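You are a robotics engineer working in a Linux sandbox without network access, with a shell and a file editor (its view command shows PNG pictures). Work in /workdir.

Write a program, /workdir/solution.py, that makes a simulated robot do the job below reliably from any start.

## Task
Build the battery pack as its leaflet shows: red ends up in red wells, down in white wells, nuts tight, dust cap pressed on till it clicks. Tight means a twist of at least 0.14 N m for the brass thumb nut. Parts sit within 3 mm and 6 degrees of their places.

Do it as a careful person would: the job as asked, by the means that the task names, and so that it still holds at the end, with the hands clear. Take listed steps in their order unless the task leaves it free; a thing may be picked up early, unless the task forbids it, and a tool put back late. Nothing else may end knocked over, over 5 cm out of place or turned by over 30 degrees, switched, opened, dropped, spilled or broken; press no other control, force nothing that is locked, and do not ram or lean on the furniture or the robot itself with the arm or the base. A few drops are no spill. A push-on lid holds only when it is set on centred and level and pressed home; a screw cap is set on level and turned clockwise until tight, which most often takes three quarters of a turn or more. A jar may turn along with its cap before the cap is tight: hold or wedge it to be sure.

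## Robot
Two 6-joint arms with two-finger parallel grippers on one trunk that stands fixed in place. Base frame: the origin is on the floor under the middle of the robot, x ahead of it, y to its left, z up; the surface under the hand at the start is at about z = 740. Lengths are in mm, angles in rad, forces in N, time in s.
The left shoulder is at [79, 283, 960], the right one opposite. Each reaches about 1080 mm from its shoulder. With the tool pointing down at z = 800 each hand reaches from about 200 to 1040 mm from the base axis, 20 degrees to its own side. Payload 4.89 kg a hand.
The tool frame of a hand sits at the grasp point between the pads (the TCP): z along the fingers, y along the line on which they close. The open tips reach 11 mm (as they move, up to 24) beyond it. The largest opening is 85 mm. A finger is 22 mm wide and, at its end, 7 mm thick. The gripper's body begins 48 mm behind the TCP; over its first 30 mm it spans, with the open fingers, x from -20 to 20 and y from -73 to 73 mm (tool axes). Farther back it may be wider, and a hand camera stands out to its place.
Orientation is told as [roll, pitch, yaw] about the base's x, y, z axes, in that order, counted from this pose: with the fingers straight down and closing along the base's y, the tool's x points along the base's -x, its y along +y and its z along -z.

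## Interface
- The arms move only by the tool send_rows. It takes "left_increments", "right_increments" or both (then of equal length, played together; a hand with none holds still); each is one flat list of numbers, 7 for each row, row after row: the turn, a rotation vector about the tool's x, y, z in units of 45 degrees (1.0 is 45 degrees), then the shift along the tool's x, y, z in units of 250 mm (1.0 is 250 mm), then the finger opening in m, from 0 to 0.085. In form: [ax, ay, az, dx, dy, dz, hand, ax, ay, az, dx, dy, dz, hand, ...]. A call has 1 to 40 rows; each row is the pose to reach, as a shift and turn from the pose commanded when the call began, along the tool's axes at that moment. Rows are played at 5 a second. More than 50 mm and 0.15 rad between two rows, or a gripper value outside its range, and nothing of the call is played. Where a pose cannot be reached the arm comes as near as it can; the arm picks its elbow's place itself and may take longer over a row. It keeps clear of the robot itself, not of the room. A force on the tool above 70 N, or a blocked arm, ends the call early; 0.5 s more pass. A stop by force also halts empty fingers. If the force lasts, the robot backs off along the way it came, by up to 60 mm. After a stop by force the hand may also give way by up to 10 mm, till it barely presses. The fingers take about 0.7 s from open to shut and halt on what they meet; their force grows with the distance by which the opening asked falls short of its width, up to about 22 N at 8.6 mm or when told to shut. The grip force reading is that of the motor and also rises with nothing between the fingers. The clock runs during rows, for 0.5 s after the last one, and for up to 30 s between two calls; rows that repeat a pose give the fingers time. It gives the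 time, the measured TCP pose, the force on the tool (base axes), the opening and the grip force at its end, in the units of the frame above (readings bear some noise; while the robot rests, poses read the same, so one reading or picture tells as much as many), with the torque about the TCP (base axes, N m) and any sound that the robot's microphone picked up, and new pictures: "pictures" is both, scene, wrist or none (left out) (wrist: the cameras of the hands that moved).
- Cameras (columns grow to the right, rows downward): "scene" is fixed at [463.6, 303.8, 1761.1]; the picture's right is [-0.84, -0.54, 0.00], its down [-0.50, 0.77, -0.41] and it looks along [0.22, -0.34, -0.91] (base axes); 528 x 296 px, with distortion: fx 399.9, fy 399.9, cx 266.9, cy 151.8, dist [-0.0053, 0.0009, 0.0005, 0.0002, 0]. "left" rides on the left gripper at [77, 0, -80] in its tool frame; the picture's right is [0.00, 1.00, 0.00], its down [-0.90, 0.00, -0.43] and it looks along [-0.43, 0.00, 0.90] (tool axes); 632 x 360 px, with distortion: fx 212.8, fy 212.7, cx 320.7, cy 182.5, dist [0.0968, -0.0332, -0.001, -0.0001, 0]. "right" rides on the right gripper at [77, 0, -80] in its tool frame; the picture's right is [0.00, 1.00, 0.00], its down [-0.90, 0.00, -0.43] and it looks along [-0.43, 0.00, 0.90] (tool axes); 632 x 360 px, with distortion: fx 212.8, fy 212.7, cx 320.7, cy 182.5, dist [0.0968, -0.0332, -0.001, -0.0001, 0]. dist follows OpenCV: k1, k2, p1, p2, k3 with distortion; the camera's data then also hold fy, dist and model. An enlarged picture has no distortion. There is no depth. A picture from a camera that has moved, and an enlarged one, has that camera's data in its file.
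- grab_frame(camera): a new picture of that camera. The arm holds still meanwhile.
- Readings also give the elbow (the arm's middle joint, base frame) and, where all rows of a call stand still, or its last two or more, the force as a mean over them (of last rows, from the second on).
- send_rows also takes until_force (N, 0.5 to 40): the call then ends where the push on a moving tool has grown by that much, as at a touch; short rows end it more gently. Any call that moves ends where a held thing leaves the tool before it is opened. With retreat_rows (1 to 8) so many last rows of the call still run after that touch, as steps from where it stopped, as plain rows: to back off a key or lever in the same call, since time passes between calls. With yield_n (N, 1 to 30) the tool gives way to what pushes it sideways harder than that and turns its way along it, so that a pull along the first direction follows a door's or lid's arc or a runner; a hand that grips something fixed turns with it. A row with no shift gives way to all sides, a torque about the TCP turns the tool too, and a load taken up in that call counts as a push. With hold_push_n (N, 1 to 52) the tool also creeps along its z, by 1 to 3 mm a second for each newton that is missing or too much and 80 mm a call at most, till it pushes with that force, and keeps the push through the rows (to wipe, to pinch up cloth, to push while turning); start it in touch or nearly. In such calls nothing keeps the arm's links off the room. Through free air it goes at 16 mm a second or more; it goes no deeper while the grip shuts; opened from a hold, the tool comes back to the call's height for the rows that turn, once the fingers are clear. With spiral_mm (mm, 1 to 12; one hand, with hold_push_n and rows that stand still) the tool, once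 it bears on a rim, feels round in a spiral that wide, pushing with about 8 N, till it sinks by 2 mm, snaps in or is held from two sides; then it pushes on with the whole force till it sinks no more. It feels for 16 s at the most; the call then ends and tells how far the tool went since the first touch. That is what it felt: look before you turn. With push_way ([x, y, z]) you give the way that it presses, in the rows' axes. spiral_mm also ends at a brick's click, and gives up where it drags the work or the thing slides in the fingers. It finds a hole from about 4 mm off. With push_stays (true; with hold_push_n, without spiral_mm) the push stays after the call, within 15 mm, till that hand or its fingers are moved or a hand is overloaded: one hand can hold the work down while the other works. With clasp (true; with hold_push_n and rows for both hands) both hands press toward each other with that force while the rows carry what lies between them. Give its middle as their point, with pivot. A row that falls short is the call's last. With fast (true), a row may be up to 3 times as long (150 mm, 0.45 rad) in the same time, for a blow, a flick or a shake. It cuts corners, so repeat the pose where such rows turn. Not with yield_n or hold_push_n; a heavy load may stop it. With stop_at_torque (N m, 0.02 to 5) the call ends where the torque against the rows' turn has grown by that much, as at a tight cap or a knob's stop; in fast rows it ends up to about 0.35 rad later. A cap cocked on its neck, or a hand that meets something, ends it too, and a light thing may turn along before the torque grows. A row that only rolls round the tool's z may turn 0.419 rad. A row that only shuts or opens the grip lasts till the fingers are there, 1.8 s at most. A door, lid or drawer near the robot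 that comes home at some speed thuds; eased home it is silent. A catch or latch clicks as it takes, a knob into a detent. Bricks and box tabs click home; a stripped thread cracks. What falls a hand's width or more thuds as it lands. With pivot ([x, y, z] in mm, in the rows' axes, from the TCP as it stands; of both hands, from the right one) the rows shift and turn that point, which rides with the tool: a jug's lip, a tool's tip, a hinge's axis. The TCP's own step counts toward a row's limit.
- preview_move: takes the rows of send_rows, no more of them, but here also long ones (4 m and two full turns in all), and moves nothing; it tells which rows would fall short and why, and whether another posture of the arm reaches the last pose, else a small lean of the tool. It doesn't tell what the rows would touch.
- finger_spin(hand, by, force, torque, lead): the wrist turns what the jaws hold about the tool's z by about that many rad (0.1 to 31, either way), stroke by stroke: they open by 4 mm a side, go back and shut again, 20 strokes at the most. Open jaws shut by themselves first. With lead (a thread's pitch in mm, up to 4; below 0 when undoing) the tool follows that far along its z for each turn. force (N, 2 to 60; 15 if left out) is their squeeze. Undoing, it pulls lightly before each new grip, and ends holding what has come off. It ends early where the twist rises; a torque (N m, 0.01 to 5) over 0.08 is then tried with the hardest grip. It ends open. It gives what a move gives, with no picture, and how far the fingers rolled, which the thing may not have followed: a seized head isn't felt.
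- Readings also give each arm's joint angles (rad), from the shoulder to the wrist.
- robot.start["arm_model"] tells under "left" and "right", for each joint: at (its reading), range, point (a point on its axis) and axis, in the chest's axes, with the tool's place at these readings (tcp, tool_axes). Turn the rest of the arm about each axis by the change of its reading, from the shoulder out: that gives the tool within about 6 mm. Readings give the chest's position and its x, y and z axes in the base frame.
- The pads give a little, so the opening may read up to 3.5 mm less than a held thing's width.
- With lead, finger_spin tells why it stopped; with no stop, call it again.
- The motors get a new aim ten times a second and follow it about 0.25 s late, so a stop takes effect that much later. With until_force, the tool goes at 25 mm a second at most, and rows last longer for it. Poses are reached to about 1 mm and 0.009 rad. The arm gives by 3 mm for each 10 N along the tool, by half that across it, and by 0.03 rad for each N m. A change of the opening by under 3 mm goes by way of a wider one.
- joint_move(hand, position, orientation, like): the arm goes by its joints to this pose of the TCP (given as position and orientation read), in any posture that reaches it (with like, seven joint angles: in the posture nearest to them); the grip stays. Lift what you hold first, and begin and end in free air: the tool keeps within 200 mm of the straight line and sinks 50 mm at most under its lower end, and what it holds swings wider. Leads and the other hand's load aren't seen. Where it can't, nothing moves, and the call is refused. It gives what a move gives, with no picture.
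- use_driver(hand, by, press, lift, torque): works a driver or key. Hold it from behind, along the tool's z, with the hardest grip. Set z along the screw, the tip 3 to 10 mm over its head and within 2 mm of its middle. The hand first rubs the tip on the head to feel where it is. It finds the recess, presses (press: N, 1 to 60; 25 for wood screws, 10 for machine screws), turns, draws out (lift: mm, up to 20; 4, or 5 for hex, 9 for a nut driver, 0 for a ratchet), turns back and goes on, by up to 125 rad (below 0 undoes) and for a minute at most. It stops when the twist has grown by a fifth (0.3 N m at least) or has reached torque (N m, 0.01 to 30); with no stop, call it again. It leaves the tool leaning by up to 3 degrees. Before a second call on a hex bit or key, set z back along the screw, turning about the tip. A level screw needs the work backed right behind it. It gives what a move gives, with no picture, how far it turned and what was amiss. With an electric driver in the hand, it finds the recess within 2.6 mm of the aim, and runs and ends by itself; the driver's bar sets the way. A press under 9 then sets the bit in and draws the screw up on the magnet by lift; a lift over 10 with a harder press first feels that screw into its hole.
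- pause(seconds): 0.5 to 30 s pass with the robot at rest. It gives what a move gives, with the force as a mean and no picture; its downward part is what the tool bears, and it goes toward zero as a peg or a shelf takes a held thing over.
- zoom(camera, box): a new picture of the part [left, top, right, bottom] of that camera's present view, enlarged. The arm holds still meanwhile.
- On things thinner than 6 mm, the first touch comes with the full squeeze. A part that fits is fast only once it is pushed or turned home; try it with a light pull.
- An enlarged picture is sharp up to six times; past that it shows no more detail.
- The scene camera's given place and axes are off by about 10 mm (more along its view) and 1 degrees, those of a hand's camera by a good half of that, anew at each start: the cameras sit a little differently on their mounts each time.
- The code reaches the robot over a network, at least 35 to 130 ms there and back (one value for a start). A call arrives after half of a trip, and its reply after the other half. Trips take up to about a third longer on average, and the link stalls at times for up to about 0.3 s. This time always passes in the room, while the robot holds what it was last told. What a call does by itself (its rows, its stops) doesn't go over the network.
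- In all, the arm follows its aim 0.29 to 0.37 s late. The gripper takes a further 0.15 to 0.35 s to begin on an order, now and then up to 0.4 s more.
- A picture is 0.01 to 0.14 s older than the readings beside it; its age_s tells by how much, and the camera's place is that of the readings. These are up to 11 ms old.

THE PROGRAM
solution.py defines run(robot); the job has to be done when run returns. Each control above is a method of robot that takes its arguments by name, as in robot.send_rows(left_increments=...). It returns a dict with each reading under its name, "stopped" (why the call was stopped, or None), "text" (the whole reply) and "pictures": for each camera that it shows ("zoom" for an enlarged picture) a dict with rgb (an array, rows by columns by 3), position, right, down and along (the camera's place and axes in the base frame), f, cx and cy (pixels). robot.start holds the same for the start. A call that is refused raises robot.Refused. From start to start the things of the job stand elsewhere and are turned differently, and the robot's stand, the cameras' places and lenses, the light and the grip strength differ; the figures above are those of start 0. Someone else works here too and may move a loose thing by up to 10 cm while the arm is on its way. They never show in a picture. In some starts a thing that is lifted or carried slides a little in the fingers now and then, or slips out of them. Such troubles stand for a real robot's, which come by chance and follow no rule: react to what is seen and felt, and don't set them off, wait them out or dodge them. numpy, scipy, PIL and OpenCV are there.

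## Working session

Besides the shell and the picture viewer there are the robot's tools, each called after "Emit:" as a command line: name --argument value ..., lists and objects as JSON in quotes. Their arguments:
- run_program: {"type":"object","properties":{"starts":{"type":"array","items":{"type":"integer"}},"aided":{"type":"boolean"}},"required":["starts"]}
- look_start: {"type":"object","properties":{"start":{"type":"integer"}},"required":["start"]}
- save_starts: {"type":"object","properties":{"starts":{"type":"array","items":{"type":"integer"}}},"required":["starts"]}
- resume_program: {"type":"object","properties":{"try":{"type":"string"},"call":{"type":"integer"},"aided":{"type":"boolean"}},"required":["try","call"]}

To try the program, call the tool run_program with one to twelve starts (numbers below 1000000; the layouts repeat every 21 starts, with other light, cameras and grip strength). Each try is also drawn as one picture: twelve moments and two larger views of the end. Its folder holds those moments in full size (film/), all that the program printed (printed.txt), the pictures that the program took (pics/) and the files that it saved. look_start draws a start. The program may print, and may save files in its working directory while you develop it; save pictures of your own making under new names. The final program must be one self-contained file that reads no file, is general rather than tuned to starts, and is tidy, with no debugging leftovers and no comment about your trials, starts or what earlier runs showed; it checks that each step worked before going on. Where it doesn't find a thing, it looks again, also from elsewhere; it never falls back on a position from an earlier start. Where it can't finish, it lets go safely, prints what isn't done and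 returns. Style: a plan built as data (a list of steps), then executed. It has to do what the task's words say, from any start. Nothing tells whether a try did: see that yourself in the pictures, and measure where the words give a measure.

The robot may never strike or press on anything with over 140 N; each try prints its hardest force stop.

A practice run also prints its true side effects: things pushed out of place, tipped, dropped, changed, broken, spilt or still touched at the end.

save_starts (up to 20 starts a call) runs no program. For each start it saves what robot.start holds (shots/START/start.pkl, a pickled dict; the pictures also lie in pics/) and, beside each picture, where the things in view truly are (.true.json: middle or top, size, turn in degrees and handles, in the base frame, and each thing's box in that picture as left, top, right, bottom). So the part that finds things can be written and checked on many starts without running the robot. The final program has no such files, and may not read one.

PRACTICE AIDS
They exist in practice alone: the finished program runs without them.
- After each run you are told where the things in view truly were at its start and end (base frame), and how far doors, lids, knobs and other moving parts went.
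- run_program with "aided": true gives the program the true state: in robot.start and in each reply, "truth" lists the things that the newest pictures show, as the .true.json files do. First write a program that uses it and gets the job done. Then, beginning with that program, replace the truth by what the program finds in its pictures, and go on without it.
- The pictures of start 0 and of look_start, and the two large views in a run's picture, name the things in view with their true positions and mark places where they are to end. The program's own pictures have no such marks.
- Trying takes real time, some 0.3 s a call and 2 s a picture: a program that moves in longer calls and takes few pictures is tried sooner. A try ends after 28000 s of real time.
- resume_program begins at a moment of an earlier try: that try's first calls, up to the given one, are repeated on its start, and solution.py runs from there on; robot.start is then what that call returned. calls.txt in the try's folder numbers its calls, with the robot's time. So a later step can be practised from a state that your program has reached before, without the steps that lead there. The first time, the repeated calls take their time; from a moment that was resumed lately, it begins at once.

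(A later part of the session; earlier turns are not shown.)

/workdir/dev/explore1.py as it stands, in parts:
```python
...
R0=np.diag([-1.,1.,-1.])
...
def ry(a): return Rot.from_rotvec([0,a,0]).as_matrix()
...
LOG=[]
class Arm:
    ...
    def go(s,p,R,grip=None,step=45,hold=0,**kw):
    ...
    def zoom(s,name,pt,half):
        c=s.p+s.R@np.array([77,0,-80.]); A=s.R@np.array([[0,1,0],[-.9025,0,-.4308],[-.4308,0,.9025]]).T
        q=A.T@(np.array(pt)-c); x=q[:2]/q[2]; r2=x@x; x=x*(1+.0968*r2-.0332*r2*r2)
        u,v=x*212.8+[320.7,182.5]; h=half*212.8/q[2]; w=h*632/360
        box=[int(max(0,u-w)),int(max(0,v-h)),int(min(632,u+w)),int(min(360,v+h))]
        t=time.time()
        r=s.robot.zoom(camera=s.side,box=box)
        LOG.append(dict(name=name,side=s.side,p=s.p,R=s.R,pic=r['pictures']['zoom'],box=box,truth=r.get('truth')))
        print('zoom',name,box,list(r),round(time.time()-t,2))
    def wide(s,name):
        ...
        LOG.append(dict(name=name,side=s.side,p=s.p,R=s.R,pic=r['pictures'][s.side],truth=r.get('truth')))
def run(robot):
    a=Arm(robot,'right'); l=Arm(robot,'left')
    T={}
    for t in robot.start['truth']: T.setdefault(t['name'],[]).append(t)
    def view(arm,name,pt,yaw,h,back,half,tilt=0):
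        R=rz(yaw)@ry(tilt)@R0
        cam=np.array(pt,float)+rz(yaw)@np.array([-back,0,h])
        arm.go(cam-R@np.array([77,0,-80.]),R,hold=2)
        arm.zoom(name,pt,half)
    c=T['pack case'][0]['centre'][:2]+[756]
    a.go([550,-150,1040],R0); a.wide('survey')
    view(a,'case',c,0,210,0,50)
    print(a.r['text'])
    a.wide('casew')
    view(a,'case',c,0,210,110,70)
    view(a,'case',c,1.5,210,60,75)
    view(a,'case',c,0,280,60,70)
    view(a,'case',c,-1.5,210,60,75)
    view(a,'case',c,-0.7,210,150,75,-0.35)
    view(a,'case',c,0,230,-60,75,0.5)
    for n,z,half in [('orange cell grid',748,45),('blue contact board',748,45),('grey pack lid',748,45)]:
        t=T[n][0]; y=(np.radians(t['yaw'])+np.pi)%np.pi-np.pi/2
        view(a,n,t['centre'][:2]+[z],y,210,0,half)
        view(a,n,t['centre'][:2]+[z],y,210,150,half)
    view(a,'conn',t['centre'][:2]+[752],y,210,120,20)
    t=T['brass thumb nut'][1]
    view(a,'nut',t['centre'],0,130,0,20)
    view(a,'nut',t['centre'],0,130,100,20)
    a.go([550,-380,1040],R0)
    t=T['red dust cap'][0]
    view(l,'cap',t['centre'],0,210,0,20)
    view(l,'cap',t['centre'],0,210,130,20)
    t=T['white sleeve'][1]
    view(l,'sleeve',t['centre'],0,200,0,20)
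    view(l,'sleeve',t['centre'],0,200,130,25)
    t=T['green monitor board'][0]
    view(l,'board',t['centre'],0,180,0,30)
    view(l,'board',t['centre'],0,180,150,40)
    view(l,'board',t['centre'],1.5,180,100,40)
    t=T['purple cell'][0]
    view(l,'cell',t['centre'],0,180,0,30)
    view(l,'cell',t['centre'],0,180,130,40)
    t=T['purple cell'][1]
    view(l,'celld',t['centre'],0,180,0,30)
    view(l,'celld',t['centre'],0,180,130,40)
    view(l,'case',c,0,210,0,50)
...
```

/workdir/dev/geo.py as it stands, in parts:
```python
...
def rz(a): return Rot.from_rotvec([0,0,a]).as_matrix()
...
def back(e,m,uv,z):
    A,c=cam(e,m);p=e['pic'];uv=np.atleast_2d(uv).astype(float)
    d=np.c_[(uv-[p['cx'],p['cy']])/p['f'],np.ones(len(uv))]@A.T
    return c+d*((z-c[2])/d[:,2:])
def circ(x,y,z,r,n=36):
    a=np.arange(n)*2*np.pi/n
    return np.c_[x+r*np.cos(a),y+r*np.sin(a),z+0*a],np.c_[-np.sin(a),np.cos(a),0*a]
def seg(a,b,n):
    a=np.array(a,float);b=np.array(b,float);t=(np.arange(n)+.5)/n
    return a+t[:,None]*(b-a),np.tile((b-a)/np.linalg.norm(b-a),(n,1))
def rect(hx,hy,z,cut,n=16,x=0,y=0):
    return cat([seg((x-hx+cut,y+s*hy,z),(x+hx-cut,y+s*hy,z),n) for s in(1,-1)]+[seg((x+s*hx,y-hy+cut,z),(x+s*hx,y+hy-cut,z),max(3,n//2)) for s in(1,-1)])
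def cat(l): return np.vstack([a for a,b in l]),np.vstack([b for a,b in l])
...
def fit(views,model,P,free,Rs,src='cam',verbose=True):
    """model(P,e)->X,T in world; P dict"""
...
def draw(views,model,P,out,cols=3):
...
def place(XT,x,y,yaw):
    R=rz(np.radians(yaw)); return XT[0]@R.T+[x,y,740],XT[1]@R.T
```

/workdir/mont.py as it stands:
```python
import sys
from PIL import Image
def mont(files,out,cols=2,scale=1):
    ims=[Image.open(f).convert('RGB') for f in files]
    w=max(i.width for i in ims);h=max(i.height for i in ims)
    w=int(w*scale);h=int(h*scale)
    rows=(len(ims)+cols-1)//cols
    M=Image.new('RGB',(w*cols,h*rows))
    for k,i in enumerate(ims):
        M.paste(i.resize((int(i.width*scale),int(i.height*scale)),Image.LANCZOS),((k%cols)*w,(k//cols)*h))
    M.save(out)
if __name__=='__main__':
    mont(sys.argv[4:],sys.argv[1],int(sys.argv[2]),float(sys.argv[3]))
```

View /workdir/v/a.png

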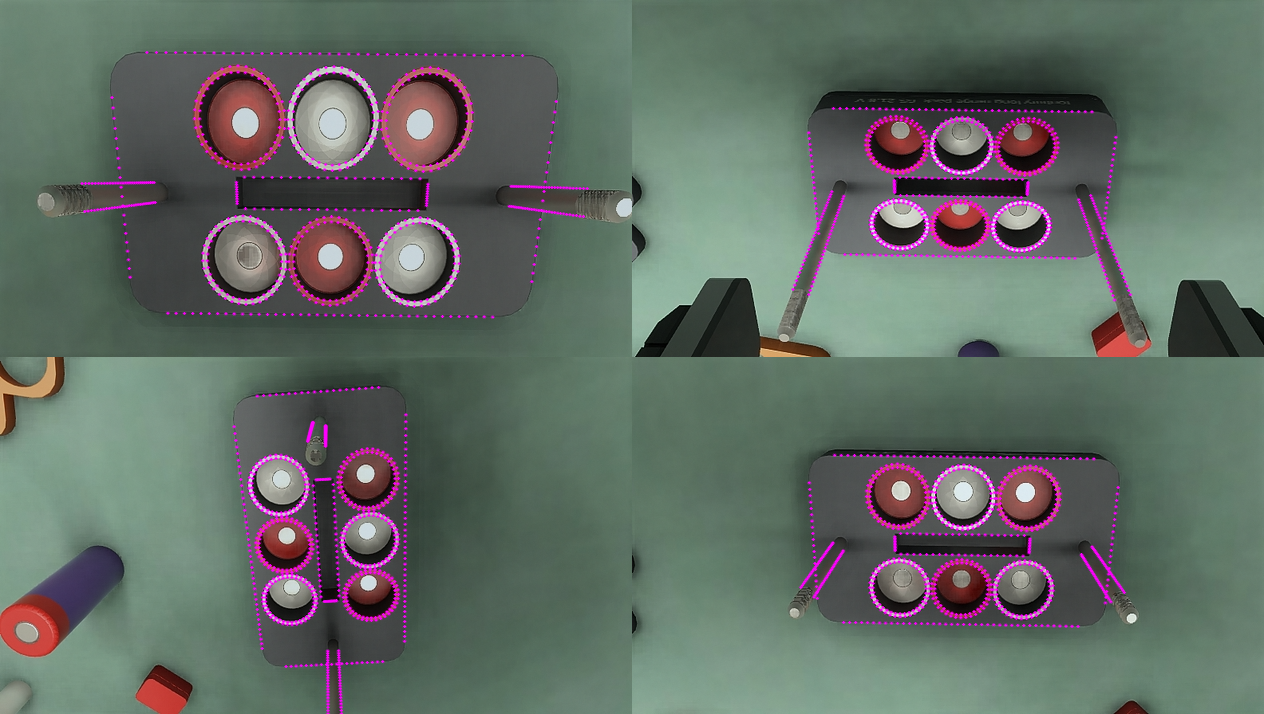

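```bash
cd /workdir/dev; cat > g2.py <<'EOF'
from geo import *
exec(open('g1.py').read().split("def case")[1].split("V=[")[0].join(["def case",""]))
L=pickle.load(open('../runs/003_start0/log.pkl','rb'))
P=pickle.load(open('P.pkl','rb'))
mr=np.array([P['r%d'%k] for k in range(6)])
def loc(e,uv,z,x,y,yaw,m=mr):
    return np.round((back(e,m,uv,740+z)-[x,y,740])@rz(np.radians(yaw)),1)[:,:2].tolist()
def plate(P,e):
    l=[circ(s*P['st'],0,P['h'],P['hr'],24) for s in(1,-1)]
    for s in(1,-1):
        l+=[seg((-28,s*P['by'],P['h']),(28,s*P['by'],P['h']),30),seg((s*P['ex'],-2,P['h']),(s*P['ex'],2,P['h']),6)]
        for k in(1,-1):
            l+=[seg((s*P['bx'],k*13,P['h']),(s*P['bx'],k*21,P['h']),8),seg((s*42,k*P['ey'],P['h']),(s*49,k*P['ey'],P['h']),8)]
    if 'gr' in P:
        l+=[circ(i*25,j*18,P['h'],P['gr']) for i in(-1,0,1) for j in(-1,1)]+[rect(P['sx'],P['sy'],P['h'],1,20)]
    if 'tx' in P:
        l+=[rect(P['tx'],P['ty'],P['h'],1,10,x=i*P['tp']) for i in(-1,0,1)]
    if 'cx' in P:
        l+=[rect(P['cx'],P['cy'],P['ch'],3,10)]+[circ(s*P['px'],0,P['ch'],P['pr'],16) for s in(1,-1)]
    return place(cat(l),P['x'],P['y'],P['yaw'])
base={k:v for k,v in P.items() if k[0] in 'rl' and k[1].isdigit()}
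com=dict(st=48,hr=2.9,h=8,ex=58,ey=11,bx=39,by=29)
print(loc(L[9],[(170,100),(495,100),(330,47),(120,152),(106,190),(145,199),(157,199),(227,180),(438,214),(186,116),(277,116)],8,718,-152,-103))
Q=dict(base,**com);Q.update(x=718,y=-152,yaw=-103,by=32.5,gr=11.3,sx=27,sy=4.5,bx=40)
fit(L[9:11],plate,Q,'x y yaw'.split(),[12,6,4]);fit(L[9:11],plate,Q,'x y yaw st hr h ex ey bx by gr sx sy'.split(),[8,5,3,2,2]);draw(L[9:11],plate,Q,'../v/p1.png',2)
Q=dict(base,**com);Q.update(x=744,y=-332,yaw=40,tx=5,ty=23,tp=25)
fit(L[11:13],plate,Q,'x y yaw'.split(),[12,6,4]);fit(L[11:13],plate,Q,'x y yaw st hr h ex ey bx by tx ty tp'.split(),[8,5,3,2,2]);draw(L[11:13],plate,Q,'../v/p2.png',2)
Q=dict(base,**com);Q.update(x=590,y=-225,yaw=33,cx=8,cy=4.5,ch=17,px=3.6,pr=1.8)
fit(L[13:15],plate,Q,'x y yaw'.split(),[12,6,4]);fit(L[13:16],plate,Q,'x y yaw st hr h ex ey bx by cx cy ch px pr'.split(),[8,5,3,2,2]);draw(L[13:16:2],plate,Q,'../v/p3.png',2)
def ring(P,e): return place(cat([circ(0,0,P['h'],P['ro'],60),circ(0,0,P['h'],P['ri'],40)]),P['x'],P['y'],0)
Q=dict(base,x=615,y=-323,h=12,ro=10.7,ri=2.7);fit(L[16:18],ring,Q,['x','y'],[15,8,4]);fit(L[16:18],ring,Q,'x y h ro ri'.split(),[8,4,3]);draw(L[16:18],ring,Q,'../v/p4.png',2)
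# left camera
pick={}
V=L[29:32]
best=None
for k in range(3):
    Image.fromarray(V[k]['pic']['rgb']).save(f'../v/l{k}.png')
Q=dict(P)
import itertools
fit(V,case,Q,['l0','l1','l2'],[20,14,10,6]);fit(V,case,Q,['l%d'%k for k in range(6)],[10,6,4,3,2]);draw(V[:2],case,Q,'../v/p5.png',2)
pickle.dump(Q,open('P2.pkl','wb'))
EOF
python3 g2.py; cd ..; python3 mont.py v/a.png 1 0.9 v/p[1-5].png
```

```text
[[39.7, -21.7], [-39.7, -21.0], [0.5, -32.4], [53.3, -10.5], [57.9, -1.8], [48.1, 0.3], [45.0, 0.4], [26.7, -3.9], [-27.4, 4.4], [36.0, -18.3], [13.6, -18.1]]
{'x': 717.83, 'y': -152.2, 'yaw': -102.88}
 med [0.89, 1.04]
{'x': 718.14, 'y': -152.31, 'yaw': -102.9, 'st': 48.14, 'hr': 2.94, 'h': 6.94, 'ex': 58.07, 'ey': 10.93, 'bx': 40.02, 'by': 32.44, 'gr': 11.56, 'sx': 27.13, 'sy': 4.39}
 med [0.28, 0.17]
{'x': 743.12, 'y': -332.0, 'yaw': 39.42}
 med [2.06, 0.43]
{'x': 743.47, 'y': -332.1, 'yaw': 39.43, 'st': 47.77, 'hr': 2.95, 'h': 7.34, 'ex': 58.35, 'ey': 10.88, 'bx': 38.29, 'by': 28.86, 'tx': 5.2, 'ty': 22.85, 'tp': 25.07}
 med [0.23, 0.2]
{'x': 589.55, 'y': -225.16, 'yaw': 32.79}
 med [1.15, 0.62]
{'x': 589.58, 'y': -224.97, 'yaw': 32.81, 'st': 47.67, 'hr': 2.97, 'h': 7.99, 'ex': 57.6, 'ey': 10.83, 'bx': 37.85, 'by': 28.75, 'cx': 7.92, 'cy': 4.12, 'ch': 17.47, 'px': 3.6, 'pr': 1.73}
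 med [0.27, 0.29, 0.34]
{'x': 614.68, 'y': -323.35}
 med [0.96, 1.6]
{'x': 614.73, 'y': -323.32, 'h': 11.92, 'ro': 10.5, 'ri': 2.73}
 med [0.56, 0.31]
{'l0': 1.96, 'l1': 3.38, 'l2': -12.17}
 med [0.87, 1.85, 1.28]
{'l0': 1.15, 'l1': 4.39, 'l2': -10.78, 'l3': 0.72, 'l4': 0.38, 'l5': 0.47}
 med [0.35, 1.02, 0.23]
```

View /workdir/v/a.png

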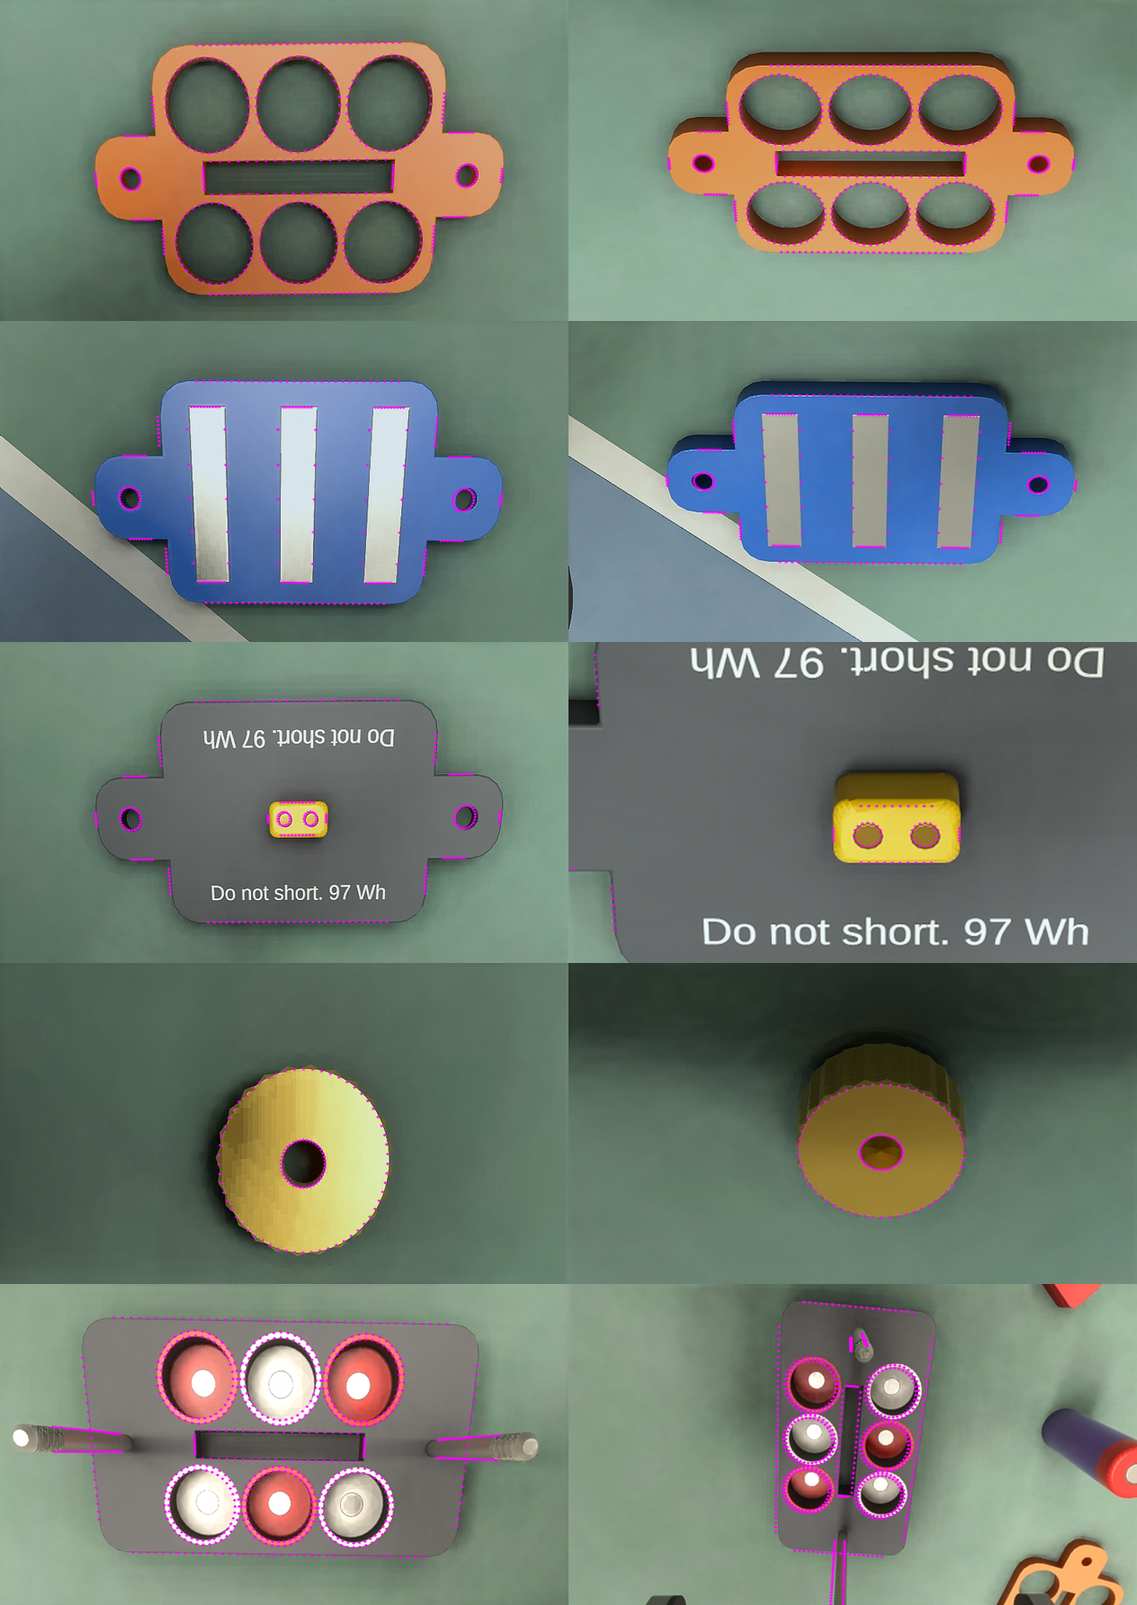

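```bash
cd /workdir; python3 - <<'EOF'
src=open('dev/explore1.py').read().split('def run(robot):')[0]
src+='''
def run(robot):
    a=Arm(robot,'right'); l=Arm(robot,'left')
    c=[592,-43,760]
    def raw(d,n=1,hold=0,**kw):
        rows=[]
        for k in list(range(1,n+1))+[n]*hold: rows+=[0,0,0]+list(np.array(d)*k/n/250)+[a.grip]
        p=a.p
        a.r=robot.send_rows(right_increments=[float(x) for x in rows],pictures='none',**kw)
        print('raw',d,np.round(a.R.T@(a.p-p),2),a.r['right_orientation'],a.r['right_contact_force'],a.r['stopped'],a.r['time_s'])
    a.go([640,-43,890],R0); a.zoom('case',c,55)
    for i in range(2):
        a.r=robot.pause(seconds=1); print(a.p,a.r['right_orientation']); a.zoom('case',c,55)
    for d in [[0,0,0],[.3,0,0],[.3,0,0],[0,.3,0],[0,.3,0],[0,-1,0],[-1,0,0],[0,0,-3],[0,0,-30],[0,0,30],[10,0,0],[-10,0,0]]:
        raw(d); a.zoom('case',c,55)
    for y in (0.8,1.6,-0.8,-1.6):
        for b,h in ((0,210),(100,220)):
            R=rz(y)@R0; cam=np.array(c,float)+rz(y)@np.array([-b,0,h])
            a.go(cam-R@np.array([77,0,-80.]),R); a.zoom('case',c,70)
    a.go([480,-200,900],R0)
    for g in (0.0,0.021,0.06,0.085):
        a.go([480,-200,775],R0,grip=g,hold=4)
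        raw([0,0,30],n=15,until_force=2)
        print(g,a.p,a.r['right_finger_gap'],a.r['text'][-300:])
        a.r=robot.pause(seconds=.5); print(a.p,a.r['right_contact_force'],a.r.get('right_mean force'))
        raw([0,0,0]);raw([0,0,-5]);raw([0,0,-5])
    a.go([600,-120,1000],R0)
    for g in (0.013,0.065):
        for y,nm in ((np.pi/2,'front'),(0,'side')):
            a.go([600,-120,1000],rz(y)@R0,grip=g,hold=3)
            if g==0.013 and nm=='front':
                R=rz(-np.pi/2)@ry(-1.12)@R0
                l.go([600,200,1040],R)
                l.go(np.array([600,130,1040.])-R@np.array([77,0,-80.]),R)
            l.zoom('grip',a.p+[0,0,40],90)
            LOG[-1]['other']=(a.p,a.R)
    pickle.dump(LOG,open('log.pkl','wb'))
'''
open('solution.py','w').write(src.replace("print('zoom',name,box,list(r),round(time.time()-t,2))","pass"))
EOF
```

```text
(no output)
```

Emit:
run_program --starts '[0]'

```text
start 0: the program ran to its end; ended at 98 s after 82 calls; force stops 0; side effects: none; picture: runs/004_start0/film.png
truly, at the start (base frame, mm): pack case middle [592.0, -43.0, 793.0], turned -91.0 degrees; purple cell middle [705.0, 77.0, 775.0], turned 111.0 degrees; purple cell middle [647.0, 202.0, 780.0], turned -40.0 degrees; purple cell middle [921.0, 244.0, 775.0], turned -111.0 degrees; purple cell middle [699.0, 254.0, 780.0], turned 60.0 degrees; purple cell middle [804.0, -11.0, 775.0], turned 31.0 degrees; purple cell middle [699.0, -34.0, 775.0], turned 39.0 degrees; green monitor board middle [857.0, 269.0, 777.0], turned -85.0 degrees; white sleeve middle [761.0, 32.0, 756.0], turned 12.0 degrees; white sleeve middle [800.0, 97.0, 756.0], turned -84.0 degrees; orange cell grid middle [718.0, -152.0, 744.0], turned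 -103.0 degrees; blue contact board middle [744.0, -332.0, 744.0], turned 40.0 degrees; grey pack lid middle [590.0, -225.0, 748.0], turned 33.0 degrees; brass thumb nut middle [854.0, -117.0, 746.0], turned 68.0 degrees; brass thumb nut middle [615.0, -323.0, 746.0], turned 56.0 degrees; red dust cap middle [681.0, 34.0, 747.0], turned 137.0 degrees
truly, at the end (base frame, mm): pack case middle [592.0, -43.0, 793.0], turned -91.0 degrees; purple cell middle [705.0, 77.0, 775.0], turned 111.0 degrees; purple cell middle [647.0, 202.0, 780.0], turned -40.0 degrees; purple cell middle [921.0, 244.0, 775.0], turned -111.0 degrees; purple cell middle [699.0, 254.0, 780.0], turned 60.0 degrees; purple cell middle [804.0, -11.0, 775.0], turned 31.0 degrees; purple cell middle [699.0, -34.0, 775.0], turned 39.0 degrees; green monitor board middle [857.0, 269.0, 777.0], turned -85.0 degrees; white sleeve middle [761.0, 32.0, 756.0], turned 12.0 degrees; white sleeve middle [800.0, 97.0, 756.0], turned -84.0 degrees; orange cell grid middle [718.0, -152.0, 744.0], turned -103.0 degrees; blue contact board middle [744.0, -332.0, 744.0], turned 40.0 degrees; grey pack lid middle [590.0, -225.0, 748.0], turned 33.0 degrees; brass thumb nut middle [854.0, -117.0, 746.0], turned 68.0 degrees; brass thumb nut middle [615.0, -323.0, 746.0], turned 56.0 degrees; red dust cap middle [681.0, 34.0, 747.0], turned 137.0 degrees
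one 55.4
raw [0, 0, -5] [-0.29 -0.12 -5.2 ] [-0.003, 0.002, 0.0] [-0.4, 0.5, -0.8] None 56.4
raw [0, 0, -5] [ 0.41 -0.22 -4.3 ] [-0.005, 0.003, 0.0] [0.2, 0.3, -0.5] None 57.3
go 1 err [ 0.2 -0.2  0.5] [0.    0.004 0.   ] None 59.1 1.2
raw [0, 0, 30] [ 0.13  0.6  16.8 ] [0.0, -0.002, 0.0] [0.8, -0.9, 0.6] stopped in row 11 (right hand): the force on the tool changed by as much as was asked; the commanded pose now lies on the row's line, as far along as the tool got 61.9
0.06 [ 480.1 -199.6  758.7] 59.9 bout the tool's z of: [2.793, -3.142]
chest position: [-0.0, -0.1, 959.9]
chest axes: [[1.0, 0.0, 0.0], [0.0, 1.0, 0.0], [0.0, 0.0, 1.0]]
stopped in row 11 (right hand): the force on the tool changed by as much as was asked; the commanded pose now lies on the row's line, as far along as the tool got
[ 480.1 -199.6  758.7] [0.2, 0.7, 0.8] [-0.09, -0.11, 0.21]
raw [0, 0, 0] [0. 0. 0.] [0.0, -0.004, 0.0] [-1.6, -0.1, 0.9] None 64.0
raw [0, 0, -5] [-0.42 -0.4  -4.6 ] [0.0, -0.004, 0.0] [-0.9, -0.5, 0.3] None 64.9
raw [0, 0, -5] [-0.02  0.   -5.4 ] [0.0, -0.004, 0.0] [-0.9, 0.1, -0.3] None 65.9
go 1 err [-0.4 -0.6  0.4] [-0.007 -0.002  0.   ] None 67.7 1.06
raw [0, 0, 30] [-0.15  0.78 24.1 ] [0.005, 0.002, 0.0] [0.4, 1.2, -0.9] stopped in row 14 (right hand): the force on the tool changed by as much as was asked; the commanded pose now lies on the row's line, as far along as the tool got 71.1
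0.085 [ 479.7 -199.7  751.3] 85.0 bout the tool's z of: [2.793, -3.142]
chest position: [-0.0, -0.1, 959.9]
chest axes: [[1.0, 0.0, 0.0], [0.0, 1.0, 0.0], [0.0, 0.0, 1.0]]
stopped in row 14 (right hand): the force on the tool changed by as much as was asked; the commanded pose now lies on the row's line, as far along as the tool got
[ 479.7 -199.7  751.4] [0.9, -0.1, 0.3] [0.16, 0.3, 0.66]
raw [0, 0, 0] [0. 0. 0.] [0.007, 0.002, 0.0] [-0.1, 0.5, 0.5] None 73.2
raw [0, 0, -5] [ 0.11 -0.06 -5.3 ] [0.007, 0.002, 0.0] [0.0, -0.6, -0.3] None 74.2
raw [0, 0, -5] [ 0.21  0.13 -3.9 ] [0.007, 0.002, 0.0] [-0.2, 0.2, 0.0] None 75.2
go 7 err [-0.1  0.4  0.4] [ 0.    -0.003  0.   ] None 77.3 1.29
go 12 err [-0.1  0.7 -0.7] [0.     0.002  0.0008] None 81.1 2.79
go 14 err [-0.2 -0.4  1.1] [-0.002   0.0013 -0.0015] None 84.6 2.45
go 4 err [-0.3   0.96 -0.75] [-0.005  -0.0013  0.0009] None 86.2 1.71
go 12 err [ 0.7 -0.6  0.5] [0.003 0.    0.   ] None 90.1 2.64
go 12 err [ 0.5  0.1 -0.3] [-0.      0.004  -0.0002] None 94.0 2.57
go 12 err [-0.3  0.8 -0.4] [ 0.002 -0.004 -0.002] None 98.2 2.9
```

```bash
cd /workdir; R=$(ls -d runs/* | tail -1); echo $R; grep -v -e '^chest' -e elbow -e 'joint angles' $R/printed.txt | cut -c1-200 | head -100
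```

```text
runs/004_start0
go 7 err [ 1.2 -1.5  0. ] [0. 0. 0.] None 3.0 1.75
[641.2 -44.5 889.9] [0.0, 0.0, 0.0]
[641.2 -44.5 889.9] [0.0, 0.0, 0.0]
raw [0, 0, 0] [0.6 0.9 0. ] [0.0, 0.0, 0.0] [0.3, 0.1, 0.0] None 8.6
raw [0.3, 0, 0] [0. 0. 0.] [0.0, 0.0, 0.0] [-0.6, 0.8, 0.2] None 9.7
raw [0.3, 0, 0] [ 1.   0.3 -0.1] [0.0, 0.0, 0.0] [0.0, -0.5, -1.1] None 10.8
raw [0, 0.3, 0] [-0.1 -0.1  0.1] [0.0, 0.0, 0.0] [-0.5, -0.5, -0.4] None 11.9
raw [0, 0.3, 0] [0. 0. 0.] [0.0, 0.0, 0.0] [0.3, 0.3, -0.1] None 13.0
raw [0, -1, 0] [0. 0. 0.] [0.0, 0.0, 0.0] [0.0, 0.2, 0.0] None 14.1
raw [-1, 0, 0] [-0.6  0.6  0.1] [0.0, 0.0, 0.0] [0.4, -0.2, -0.5] None 15.2
raw [0, 0, -3] [-0.3 -0.5 -3.1] [0.0, 0.0, 0.0] [-0.3, -1.2, -1.0] None 16.3
raw [0, 0, -30] [  0.2   0.1 -29.7] [0.0, 0.0, 0.0] [-0.6, -0.1, 0.2] None 17.4
raw [0, 0, 30] [-0.3  0.4 29.4] [0.0, 0.0, 0.0] [0.9, 0.8, -0.5] None 18.5
raw [10, 0, 0] [ 9.8 -0.6 -0.1] [0.0, 0.0, 0.0] [0.2, 0.7, -0.1] None 19.6
raw [-10, 0, 0] [-9.9  0.5  0.9] [0.0, 0.0, 0.0] [-0.6, 0.2, -0.5] None 20.7
go 6 err [ 0.15 -0.44  0.3 ] [ 0.005  -0.0021  0.002 ] None 22.9 1.32
go 3 err [-0.38 -0.4  -0.4 ] [-0.0029  0.007  -0.005 ] None 24.4 0.95
go 6 err [-0.45  1.03 -0.3 ] [ 0.0031 -0.0029  0.005 ] None 26.5 1.24
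go 3 err [ 1.73 -0.51  0.2 ] [-0.0088 -0.0053 -0.002 ] None 28.0 0.93
go 18 err [-1.15 -0.56 -0.4 ] [ 0.0035 -0.0008  0.001 ] None 32.5 2.65
go 3 err [-0.78 -0.2  -0.4 ] [ 0.0008  0.0092 -0.001 ] None 34.1 0.95
go 6 err [0.25 0.37 1.2 ] [-0.0052 -0.0069 -0.002 ] None 36.2 1.37
go 3 err [ 0.83  0.41 -1.2 ] [ 0.0069 -0.0022  0.005 ] None 37.7 0.9
go 12 err [ 0.7 -1.7 -1.1] [-0.004  0.002 -0.002] None 41.0 1.96
go 3 err [0.2 1.2 0.4] [0.    0.004 0.   ] None 43.2 2.12
raw [0, 0, 30] [ 0.62 -0.2  11.4 ] [0.0, -0.002, 0.0] [0.3, -0.5, 1.2] stopped in row 8 (right hand): the force on the tool changed by as much as was asked; the commanded pose now lies on the row's li
0.0 [ 479.6 -199.   764. ] 0.1 about the tool's z of: [2.793, -3.142]
stopped in row 8 (right hand): the force on the tool changed by as much as was asked; the commanded pose now lies on the row's line, as far along as the tool got
[ 479.6 -199.   764. ] [0.6, -0.4, -0.1] [0.02, -0.13, -0.01]
raw [0, 0, 0] [0. 0. 0.] [0.0, -0.004, 0.0] [0.0, -0.3, -0.5] None 47.5
raw [0, 0, -5] [-0.02 -0.3  -5.3 ] [0.0, -0.004, 0.0] [0.5, 0.8, -0.4] None 48.4
raw [0, 0, -5] [-0.02  0.1  -4.8 ] [0.0, -0.004, 0.0] [-0.8, 0.5, -0.6] None 49.4
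go 1 err [ 0.1 -0.2  0. ] [0.    0.004 0.   ] None 51.2 1.06
raw [0, 0, 30] [-0.28  0.4  10.9 ] [0.0, -0.002, 0.0] [0.2, 0.2, 0.9] stopped in row 7 (right hand): the force on the tool changed by as much as was asked; the commanded pose now lies on the row's lin
0.021 [ 480.4 -199.8  764.1] 20.7 about the tool's z of: [2.793, -3.142]
stopped in row 7 (right hand): the force on the tool changed by as much as was asked; the commanded pose now lies on the row's line, as far along as the tool got
[ 480.4 -199.8  764.1] [0.1, -1.1, 0.6] [-0.1, 0.07, 0.27]
raw [0, 0, 0] [0. 0. 0.] [0.0, -0.004, 0.0] [-0.2, 0.1, -0.1] None 55.4
raw [0, 0, -5] [-0.29 -0.12 -5.2 ] [-0.003, 0.002, 0.0] [-0.4, 0.5, -0.8] None 56.4
raw [0, 0, -5] [ 0.41 -0.22 -4.3 ] [-0.005, 0.003, 0.0] [0.2, 0.3, -0.5] None 57.3
go 1 err [ 0.2 -0.2  0.5] [0.    0.004 0.   ] None 59.1 1.2
raw [0, 0, 30] [ 0.13  0.6  16.8 ] [0.0, -0.002, 0.0] [0.8, -0.9, 0.6] stopped in row 11 (right hand): the force on the tool changed by as much as was asked; the commanded pose now lies on the row's l
0.06 [ 480.1 -199.6  758.7] 59.9 bout the tool's z of: [2.793, -3.142]
stopped in row 11 (right hand): the force on the tool changed by as much as was asked; the commanded pose now lies on the row's line, as far along as the tool got
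[ 480.1 -199.6  758.7] [0.2, 0.7, 0.8] [-0.09, -0.11, 0.21]
raw [0, 0, 0] [0. 0. 0.] [0.0, -0.004, 0.0] [-1.6, -0.1, 0.9] None 64.0
raw [0, 0, -5] [-0.42 -0.4  -4.6 ] [0.0, -0.004, 0.0] [-0.9, -0.5, 0.3] None 64.9
raw [0, 0, -5] [-0.02  0.   -5.4 ] [0.0, -0.004, 0.0] [-0.9, 0.1, -0.3] None 65.9
go 1 err [-0.4 -0.6  0.4] [-0.007 -0.002  0.   ] None 67.7 1.06
raw [0, 0, 30] [-0.15  0.78 24.1 ] [0.005, 0.002, 0.0] [0.4, 1.2, -0.9] stopped in row 14 (right hand): the force on the tool changed by as much as was asked; the commanded pose now lies on the row's 
0.085 [ 479.7 -199.7  751.3] 85.0 bout the tool's z of: [2.793, -3.142]
stopped in row 14 (right hand): the force on the tool changed by as much as was asked; the commanded pose now lies on the row's line, as far along as the tool got
[ 479.7 -199.7  751.4] [0.9, -0.1, 0.3] [0.16, 0.3, 0.66]
raw [0, 0, 0] [0. 0. 0.] [0.007, 0.002, 0.0] [-0.1, 0.5, 0.5] None 73.2
raw [0, 0, -5] [ 0.11 -0.06 -5.3 ] [0.007, 0.002, 0.0] [0.0, -0.6, -0.3] None 74.2
raw [0, 0, -5] [ 0.21  0.13 -3.9 ] [0.007, 0.002, 0.0] [-0.2, 0.2, 0.0] None 75.2
go 7 err [-0.1  0.4  0.4] [ 0.    -0.003  0.   ] None 77.3 1.29
go 12 err [-0.1  0.7 -0.7] [0.     0.002  0.0008] None 81.1 2.79
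go 14 err [-0.2 -0.4  1.1] [-0.002   0.0013 -0.0015] None 84.6 2.45
go 4 err [-0.3   0.96 -0.75] [-0.005  -0.0013  0.0009] None 86.2 1.71
go 12 err [ 0.7 -0.6  0.5] [0.003 0.    0.   ] None 90.1 2.64
go 12 err [ 0.5  0.1 -0.3] [-0.      0.004  -0.0002] None 94.0 2.57
go 12 err [-0.3  0.8 -0.4] [ 0.002 -0.004 -0.002] None 98.2 2.9
```

```bash
cd /workdir/dev; cat > g3.py <<'EOF'
from geo import *
exec(open('g1.py').read().split("def case")[1].split("V=[")[0].join(["def case",""]))
L=pickle.load(open('../runs/004_start0/log.pkl','rb'))
L0=pickle.load(open('../runs/003_start0/log.pkl','rb'))
P=pickle.load(open('P.pkl','rb'))
V=[e for e in L if e['name']=='case']
allv=V[14:]+[L0[k] for k in(1,3,4,5,6,7,8)]
P.update(pitch=25,row=18,st=48)
fr=['r%d'%k for k in range(6)]+'x y yaw h hc'.split()
fit(allv,case,P,fr,[3,2,2,1.5])
Pr=fit(allv,case,dict(P),fr,[3,2,2,1.5],src='read')
pickle.dump(P,open('P.pkl','wb'))
cmd=[None,None,None,[0,0,0],[.3,0,0],[.3,0,0],[0,.3,0],[0,.3,0],[0,-1,0],[-1,0,0],[0,0,-3],[0,0,-30],[0,0,30],[10,0,0],[-10,0,0]]+[None]*8
for e,c in zip(V,cmd):
    Q=fit([e],case,dict(P),'x y yaw'.split(),[5,3,2,1.5],verbose=False)
    S=fit([e],case,dict(Pr),'x y yaw'.split(),[5,3,2,1.5],verbose=False,src='read')
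    print(c,'read',e['p'],'cam',e['pic']['position'],e['pic']['along'],'| err cam',np.round([Q[k]-P[k] for k in('x','y','yaw')],2),'err read',np.round([S[k]-Pr[k] for k in('x','y','yaw')],2))
ims=[e['pic']['rgb'][:357] for e in L if e['name']=='grip']
Image.fromarray(np.vstack([np.hstack(ims[:2]),np.hstack(ims[2:])])).save('../v/a.png')
EOF
python3 g3.py
```

```text
{'r0': -1.16, 'r1': -0.78, 'r2': -9.12, 'r3': 0.15, 'r4': -1.34, 'r5': -0.12, 'x': 591.83, 'y': -43.14, 'yaw': -90.87, 'h': 19.29, 'hc': 19.18}
 med [0.38, 0.16, 0.36, 0.19, 0.28, 0.29, 0.25, 0.36, 0.17, 0.62, 0.18, 0.23, 0.17, 0.33, 0.38, 0.26]
{'r0': -0.93, 'r1': -1.23, 'r2': -9.82, 'r3': -0.2, 'r4': -1.43, 'r5': -0.17, 'x': 591.98, 'y': -43.06, 'yaw': -90.8, 'h': 20.15, 'hc': 20.02}
 med [0.23, 0.83, 0.71, 0.47, 0.19, 0.24, 0.23, 0.51, 0.41, 0.46, 0.18, 0.39, 0.24, 0.18, 0.17, 0.22]
None read [641.2 -44.5 890. ] cam [564.1 -44.6 969.3] [ 0.4309 -0.0012 -0.9024] | err cam [ 0.13 -0.2   0.  ] err read [-0.    0.04  0.02]
None read [641.2 -44.5 889.9] cam [564.  -44.5 969.3] [ 0.4309 -0.0014 -0.9025] | err cam [ 0.07 -0.11  0.01] err read [0.04 0.06 0.02]
None read [641.2 -44.5 889.9] cam [564.  -44.5 969.3] [ 0.4309 -0.0014 -0.9024] | err cam [ 0.07 -0.11  0.  ] err read [0.03 0.06 0.01]
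[0, 0, 0] read [640.6 -43.6 889.9] cam [563.3 -43.5 969.4] [ 0.4308 -0.0014 -0.9024] | err cam [-0.07 -0.01  0.  ] err read [-0.01  0.08  0.  ]
[0.3, 0, 0] read [640.6 -43.6 889.9] cam [563.3 -43.6 969.4] [ 0.4308 -0.0013 -0.9024] | err cam [-0.09 -0.07  0.01] err read [-0.03  0.11  0.01]
[0.3, 0, 0] read [639.6 -43.3 890. ] cam [562.4 -43.3 969.2] [ 0.4311 -0.0015 -0.9023] | err cam [ 0.18 -0.11  0.  ] err read [0.12 0.11 0.  ]
[0, 0.3, 0] read [639.7 -43.4 889.9] cam [562.5 -43.4 969.1] [ 0.431  -0.0016 -0.9024] | err cam [ 0.24 -0.17  0.  ] err read [0.21 0.06 0.01]
[0, 0.3, 0] read [639.7 -43.4 889.9] cam [562.5 -43.4 969.1] [ 0.431  -0.0016 -0.9023] | err cam [ 0.23 -0.17  0.01] err read [0.19 0.06 0.01]
[0, -1, 0] read [639.7 -43.4 889.9] cam [562.5 -43.4 969.1] [ 0.431  -0.0016 -0.9023] | err cam [ 0.23 -0.15  0.  ] err read [0.19 0.07 0.01]
[-1, 0, 0] read [640.3 -42.8 889.8] cam [563.2 -42.8 969.1] [ 0.4307 -0.0014 -0.9025] | err cam [ 0.04 -0.14  0.01] err read [-0.04  0.07 -0.01]
[0, 0, -3] read [640.6 -43.3 892.9] cam [563.5 -43.1 972.4] [ 0.4309 -0.0013 -0.9024] | err cam [0.24 0.03 0.01] err read [ 0.1  -0.    0.01]
[0, 0, -30] read [640.4 -43.2 922.6] cam [ 563.2  -43.2 1001.8] [ 0.4314 -0.001  -0.9022] | err cam [0.05 0.09 0.  ] err read [ 0.03  0.18 -0.01]
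[0, 0, 30] read [640.7 -42.8 893.2] cam [563.7 -42.9 972.2] [ 0.4307 -0.0012 -0.9025] | err cam [0.13 0.14 0.01] err read [-0.    0.38  0.01]
[10, 0, 0] read [630.9 -43.4 893.3] cam [553.5 -43.  972.5] [ 0.4312 -0.0013 -0.9023] | err cam [0.01 0.07 0.03] err read [ 0.14 -0.15  0.02]
[-10, 0, 0] read [640.8 -42.9 892.4] cam [563.6 -42.7 971.7] [ 0.4307 -0.0012 -0.9025] | err cam [-0.08  0.12  0.01] err read [-0.05  0.05  0.01]
None read [645.8  11.8 890.3] cam [591.6 -42.4 969.9] [ 0.3003  0.3023 -0.9047] | err cam [ 0.03 -0.04  0.01] err read [ 0.32 -0.37  0.1 ]
None read [575.6 -59.9 899.6] cam [ 521.3 -115.4  978.3] [ 0.3054  0.3099 -0.9004] | err cam [-0.19 -0.09  0.03] err read [-0.06  0.43  0.06]
None read [589.3  35.  889.7] cam [591.2 -41.4 969.1] [-0.012   0.4274 -0.904 ] | err cam [-0.05  0.02 -0.02] err read [-0.14 -0.21 -0.01]
None read [594.4 -66.5 900.2] cam [ 596.9 -143.5  978.9] [-0.0173  0.4356 -0.8999] | err cam [0.14 0.04 0.04] err read [0.06 0.05 0.05]
None read [644.5 -98.8 889.6] cam [590.8 -43.2 968.8] [ 0.2987 -0.3128 -0.9016] | err cam [-0.06  0.11 -0.04] err read [ 0.03  0.04 -0.07]
None read [575.2 -26.7 899.6] cam [520.8  28.6 978.5] [ 0.3079 -0.3104 -0.8994] | err cam [ 0.14 -0.03 -0.07] err read [ 0.06  0.14 -0.07]
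None read [ 590.  -119.6  891.2] cam [592.7 -42.8 970.3] [-0.0172 -0.4271 -0.904 ] | err cam [0.11 0.16 0.01] err read [-0.28  0.05 -0.01]
None read [593.5 -19.6 898.8] cam [596.1  57.6 977.4] [-0.0165 -0.4352 -0.9002] | err cam [ 0.04 -0.03 -0.01] err read [ 0.06 -0.26 -0.04]
```

View /workdir/v/a.png

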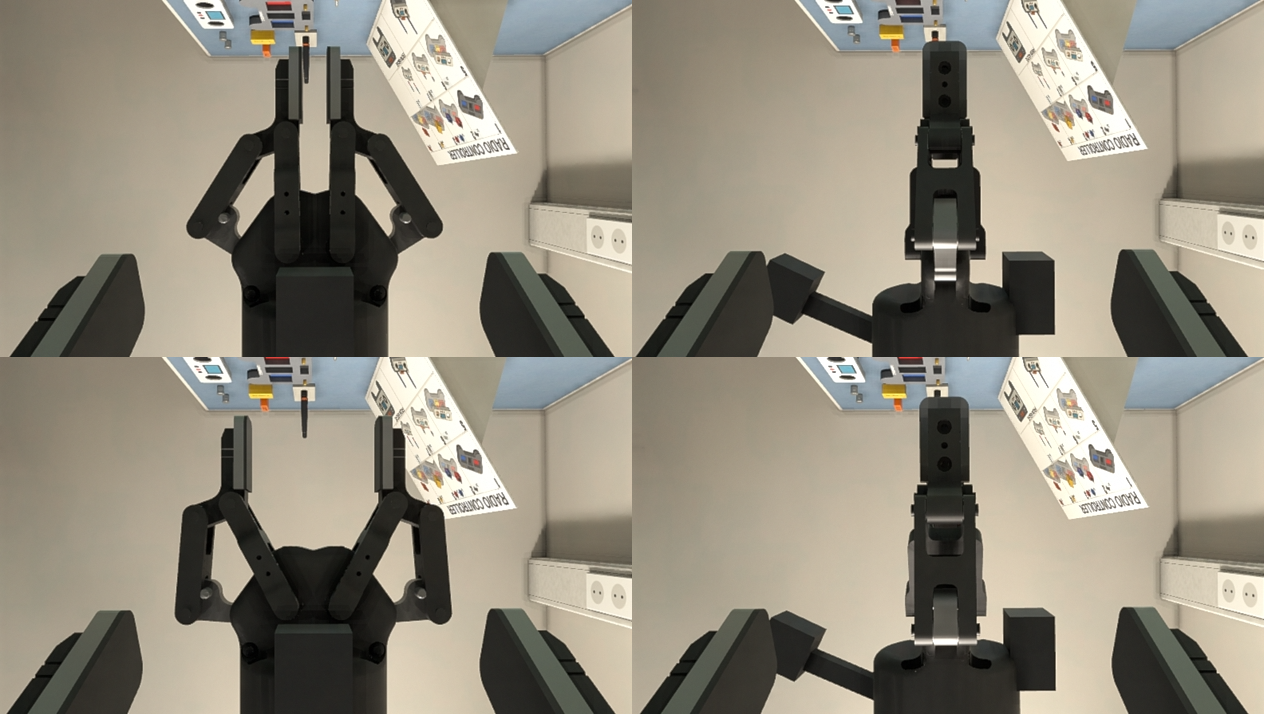

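```bash
cd /workdir; python3 - <<'EOF'
src=open('dev/explore1.py').read().split('def run(robot):')[0]
src+='''
def run(robot):
    a=Arm(robot,'right')
    S=dict(p=a.p,R=a.R)
    def to(p,yaw=0,n=1,hold=0,tag='',**kw):
        R=rz(yaw)@R0
        d=S['R'].T@(np.array(p)-S['p']); w=Rot.from_matrix(S['R'].T@R).as_rotvec()
        rows=[]
        for k in list(range(1,n+1))+[n]*hold: rows+=list(w*k/n/(np.pi/4))+list(d*k/n/250)+[a.grip]
        a.r=robot.send_rows(right_increments=[float(x) for x in rows],pictures='none',**kw)
        S.update(p=np.array(p,float),R=R)
        print(tag,p,yaw,n,hold,'err',np.round(a.p-p,1),np.round(Rot.from_matrix(a.R@R.T).as_rotvec()*1000).astype(int),a.r['time_s'])
    to([600,-50,950],n=7)
    for i in range(4): to([600,-50,950],tag='zero')
    for i in range(2): to([600,-50,950],hold=5,tag='zerohold')
    for i in range(8): to([600,-50+.3*(i+1),950],tag='creep')
    for i in range(6): to([600,-50,950-10*((i+1)%2)],tag='updown')
    for i in range(6): to([600,-50,950-10*((i+1)%2)],n=10,tag='slow')
    for i in range(6): to([600,-50,950-10*((i+1)%2)],n=2,hold=4,tag='hold')
    for i in range(6): to([600,-50,950-10*((i+1)%2)],n=3,tag='until',until_force=5)
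    to([600,-50,950],yaw=1.,n=8,tag='yaw')
    for i in range(3): to([600,-50,950],yaw=1.,tag='zero')
    for i in range(6): to([600,-50,950-10*((i+1)%2)],yaw=1.,tag='updown')
    for i in range(6): to([600,-50,950],yaw=1.+.02*((i+1)%2),tag='wig')
    for i in range(6): to([600,-50,950-40*((i+1)%2)],yaw=1.,n=2,tag='far')
'''
open('solution.py','w').write(src)
EOF
```

```text
(no output)
```

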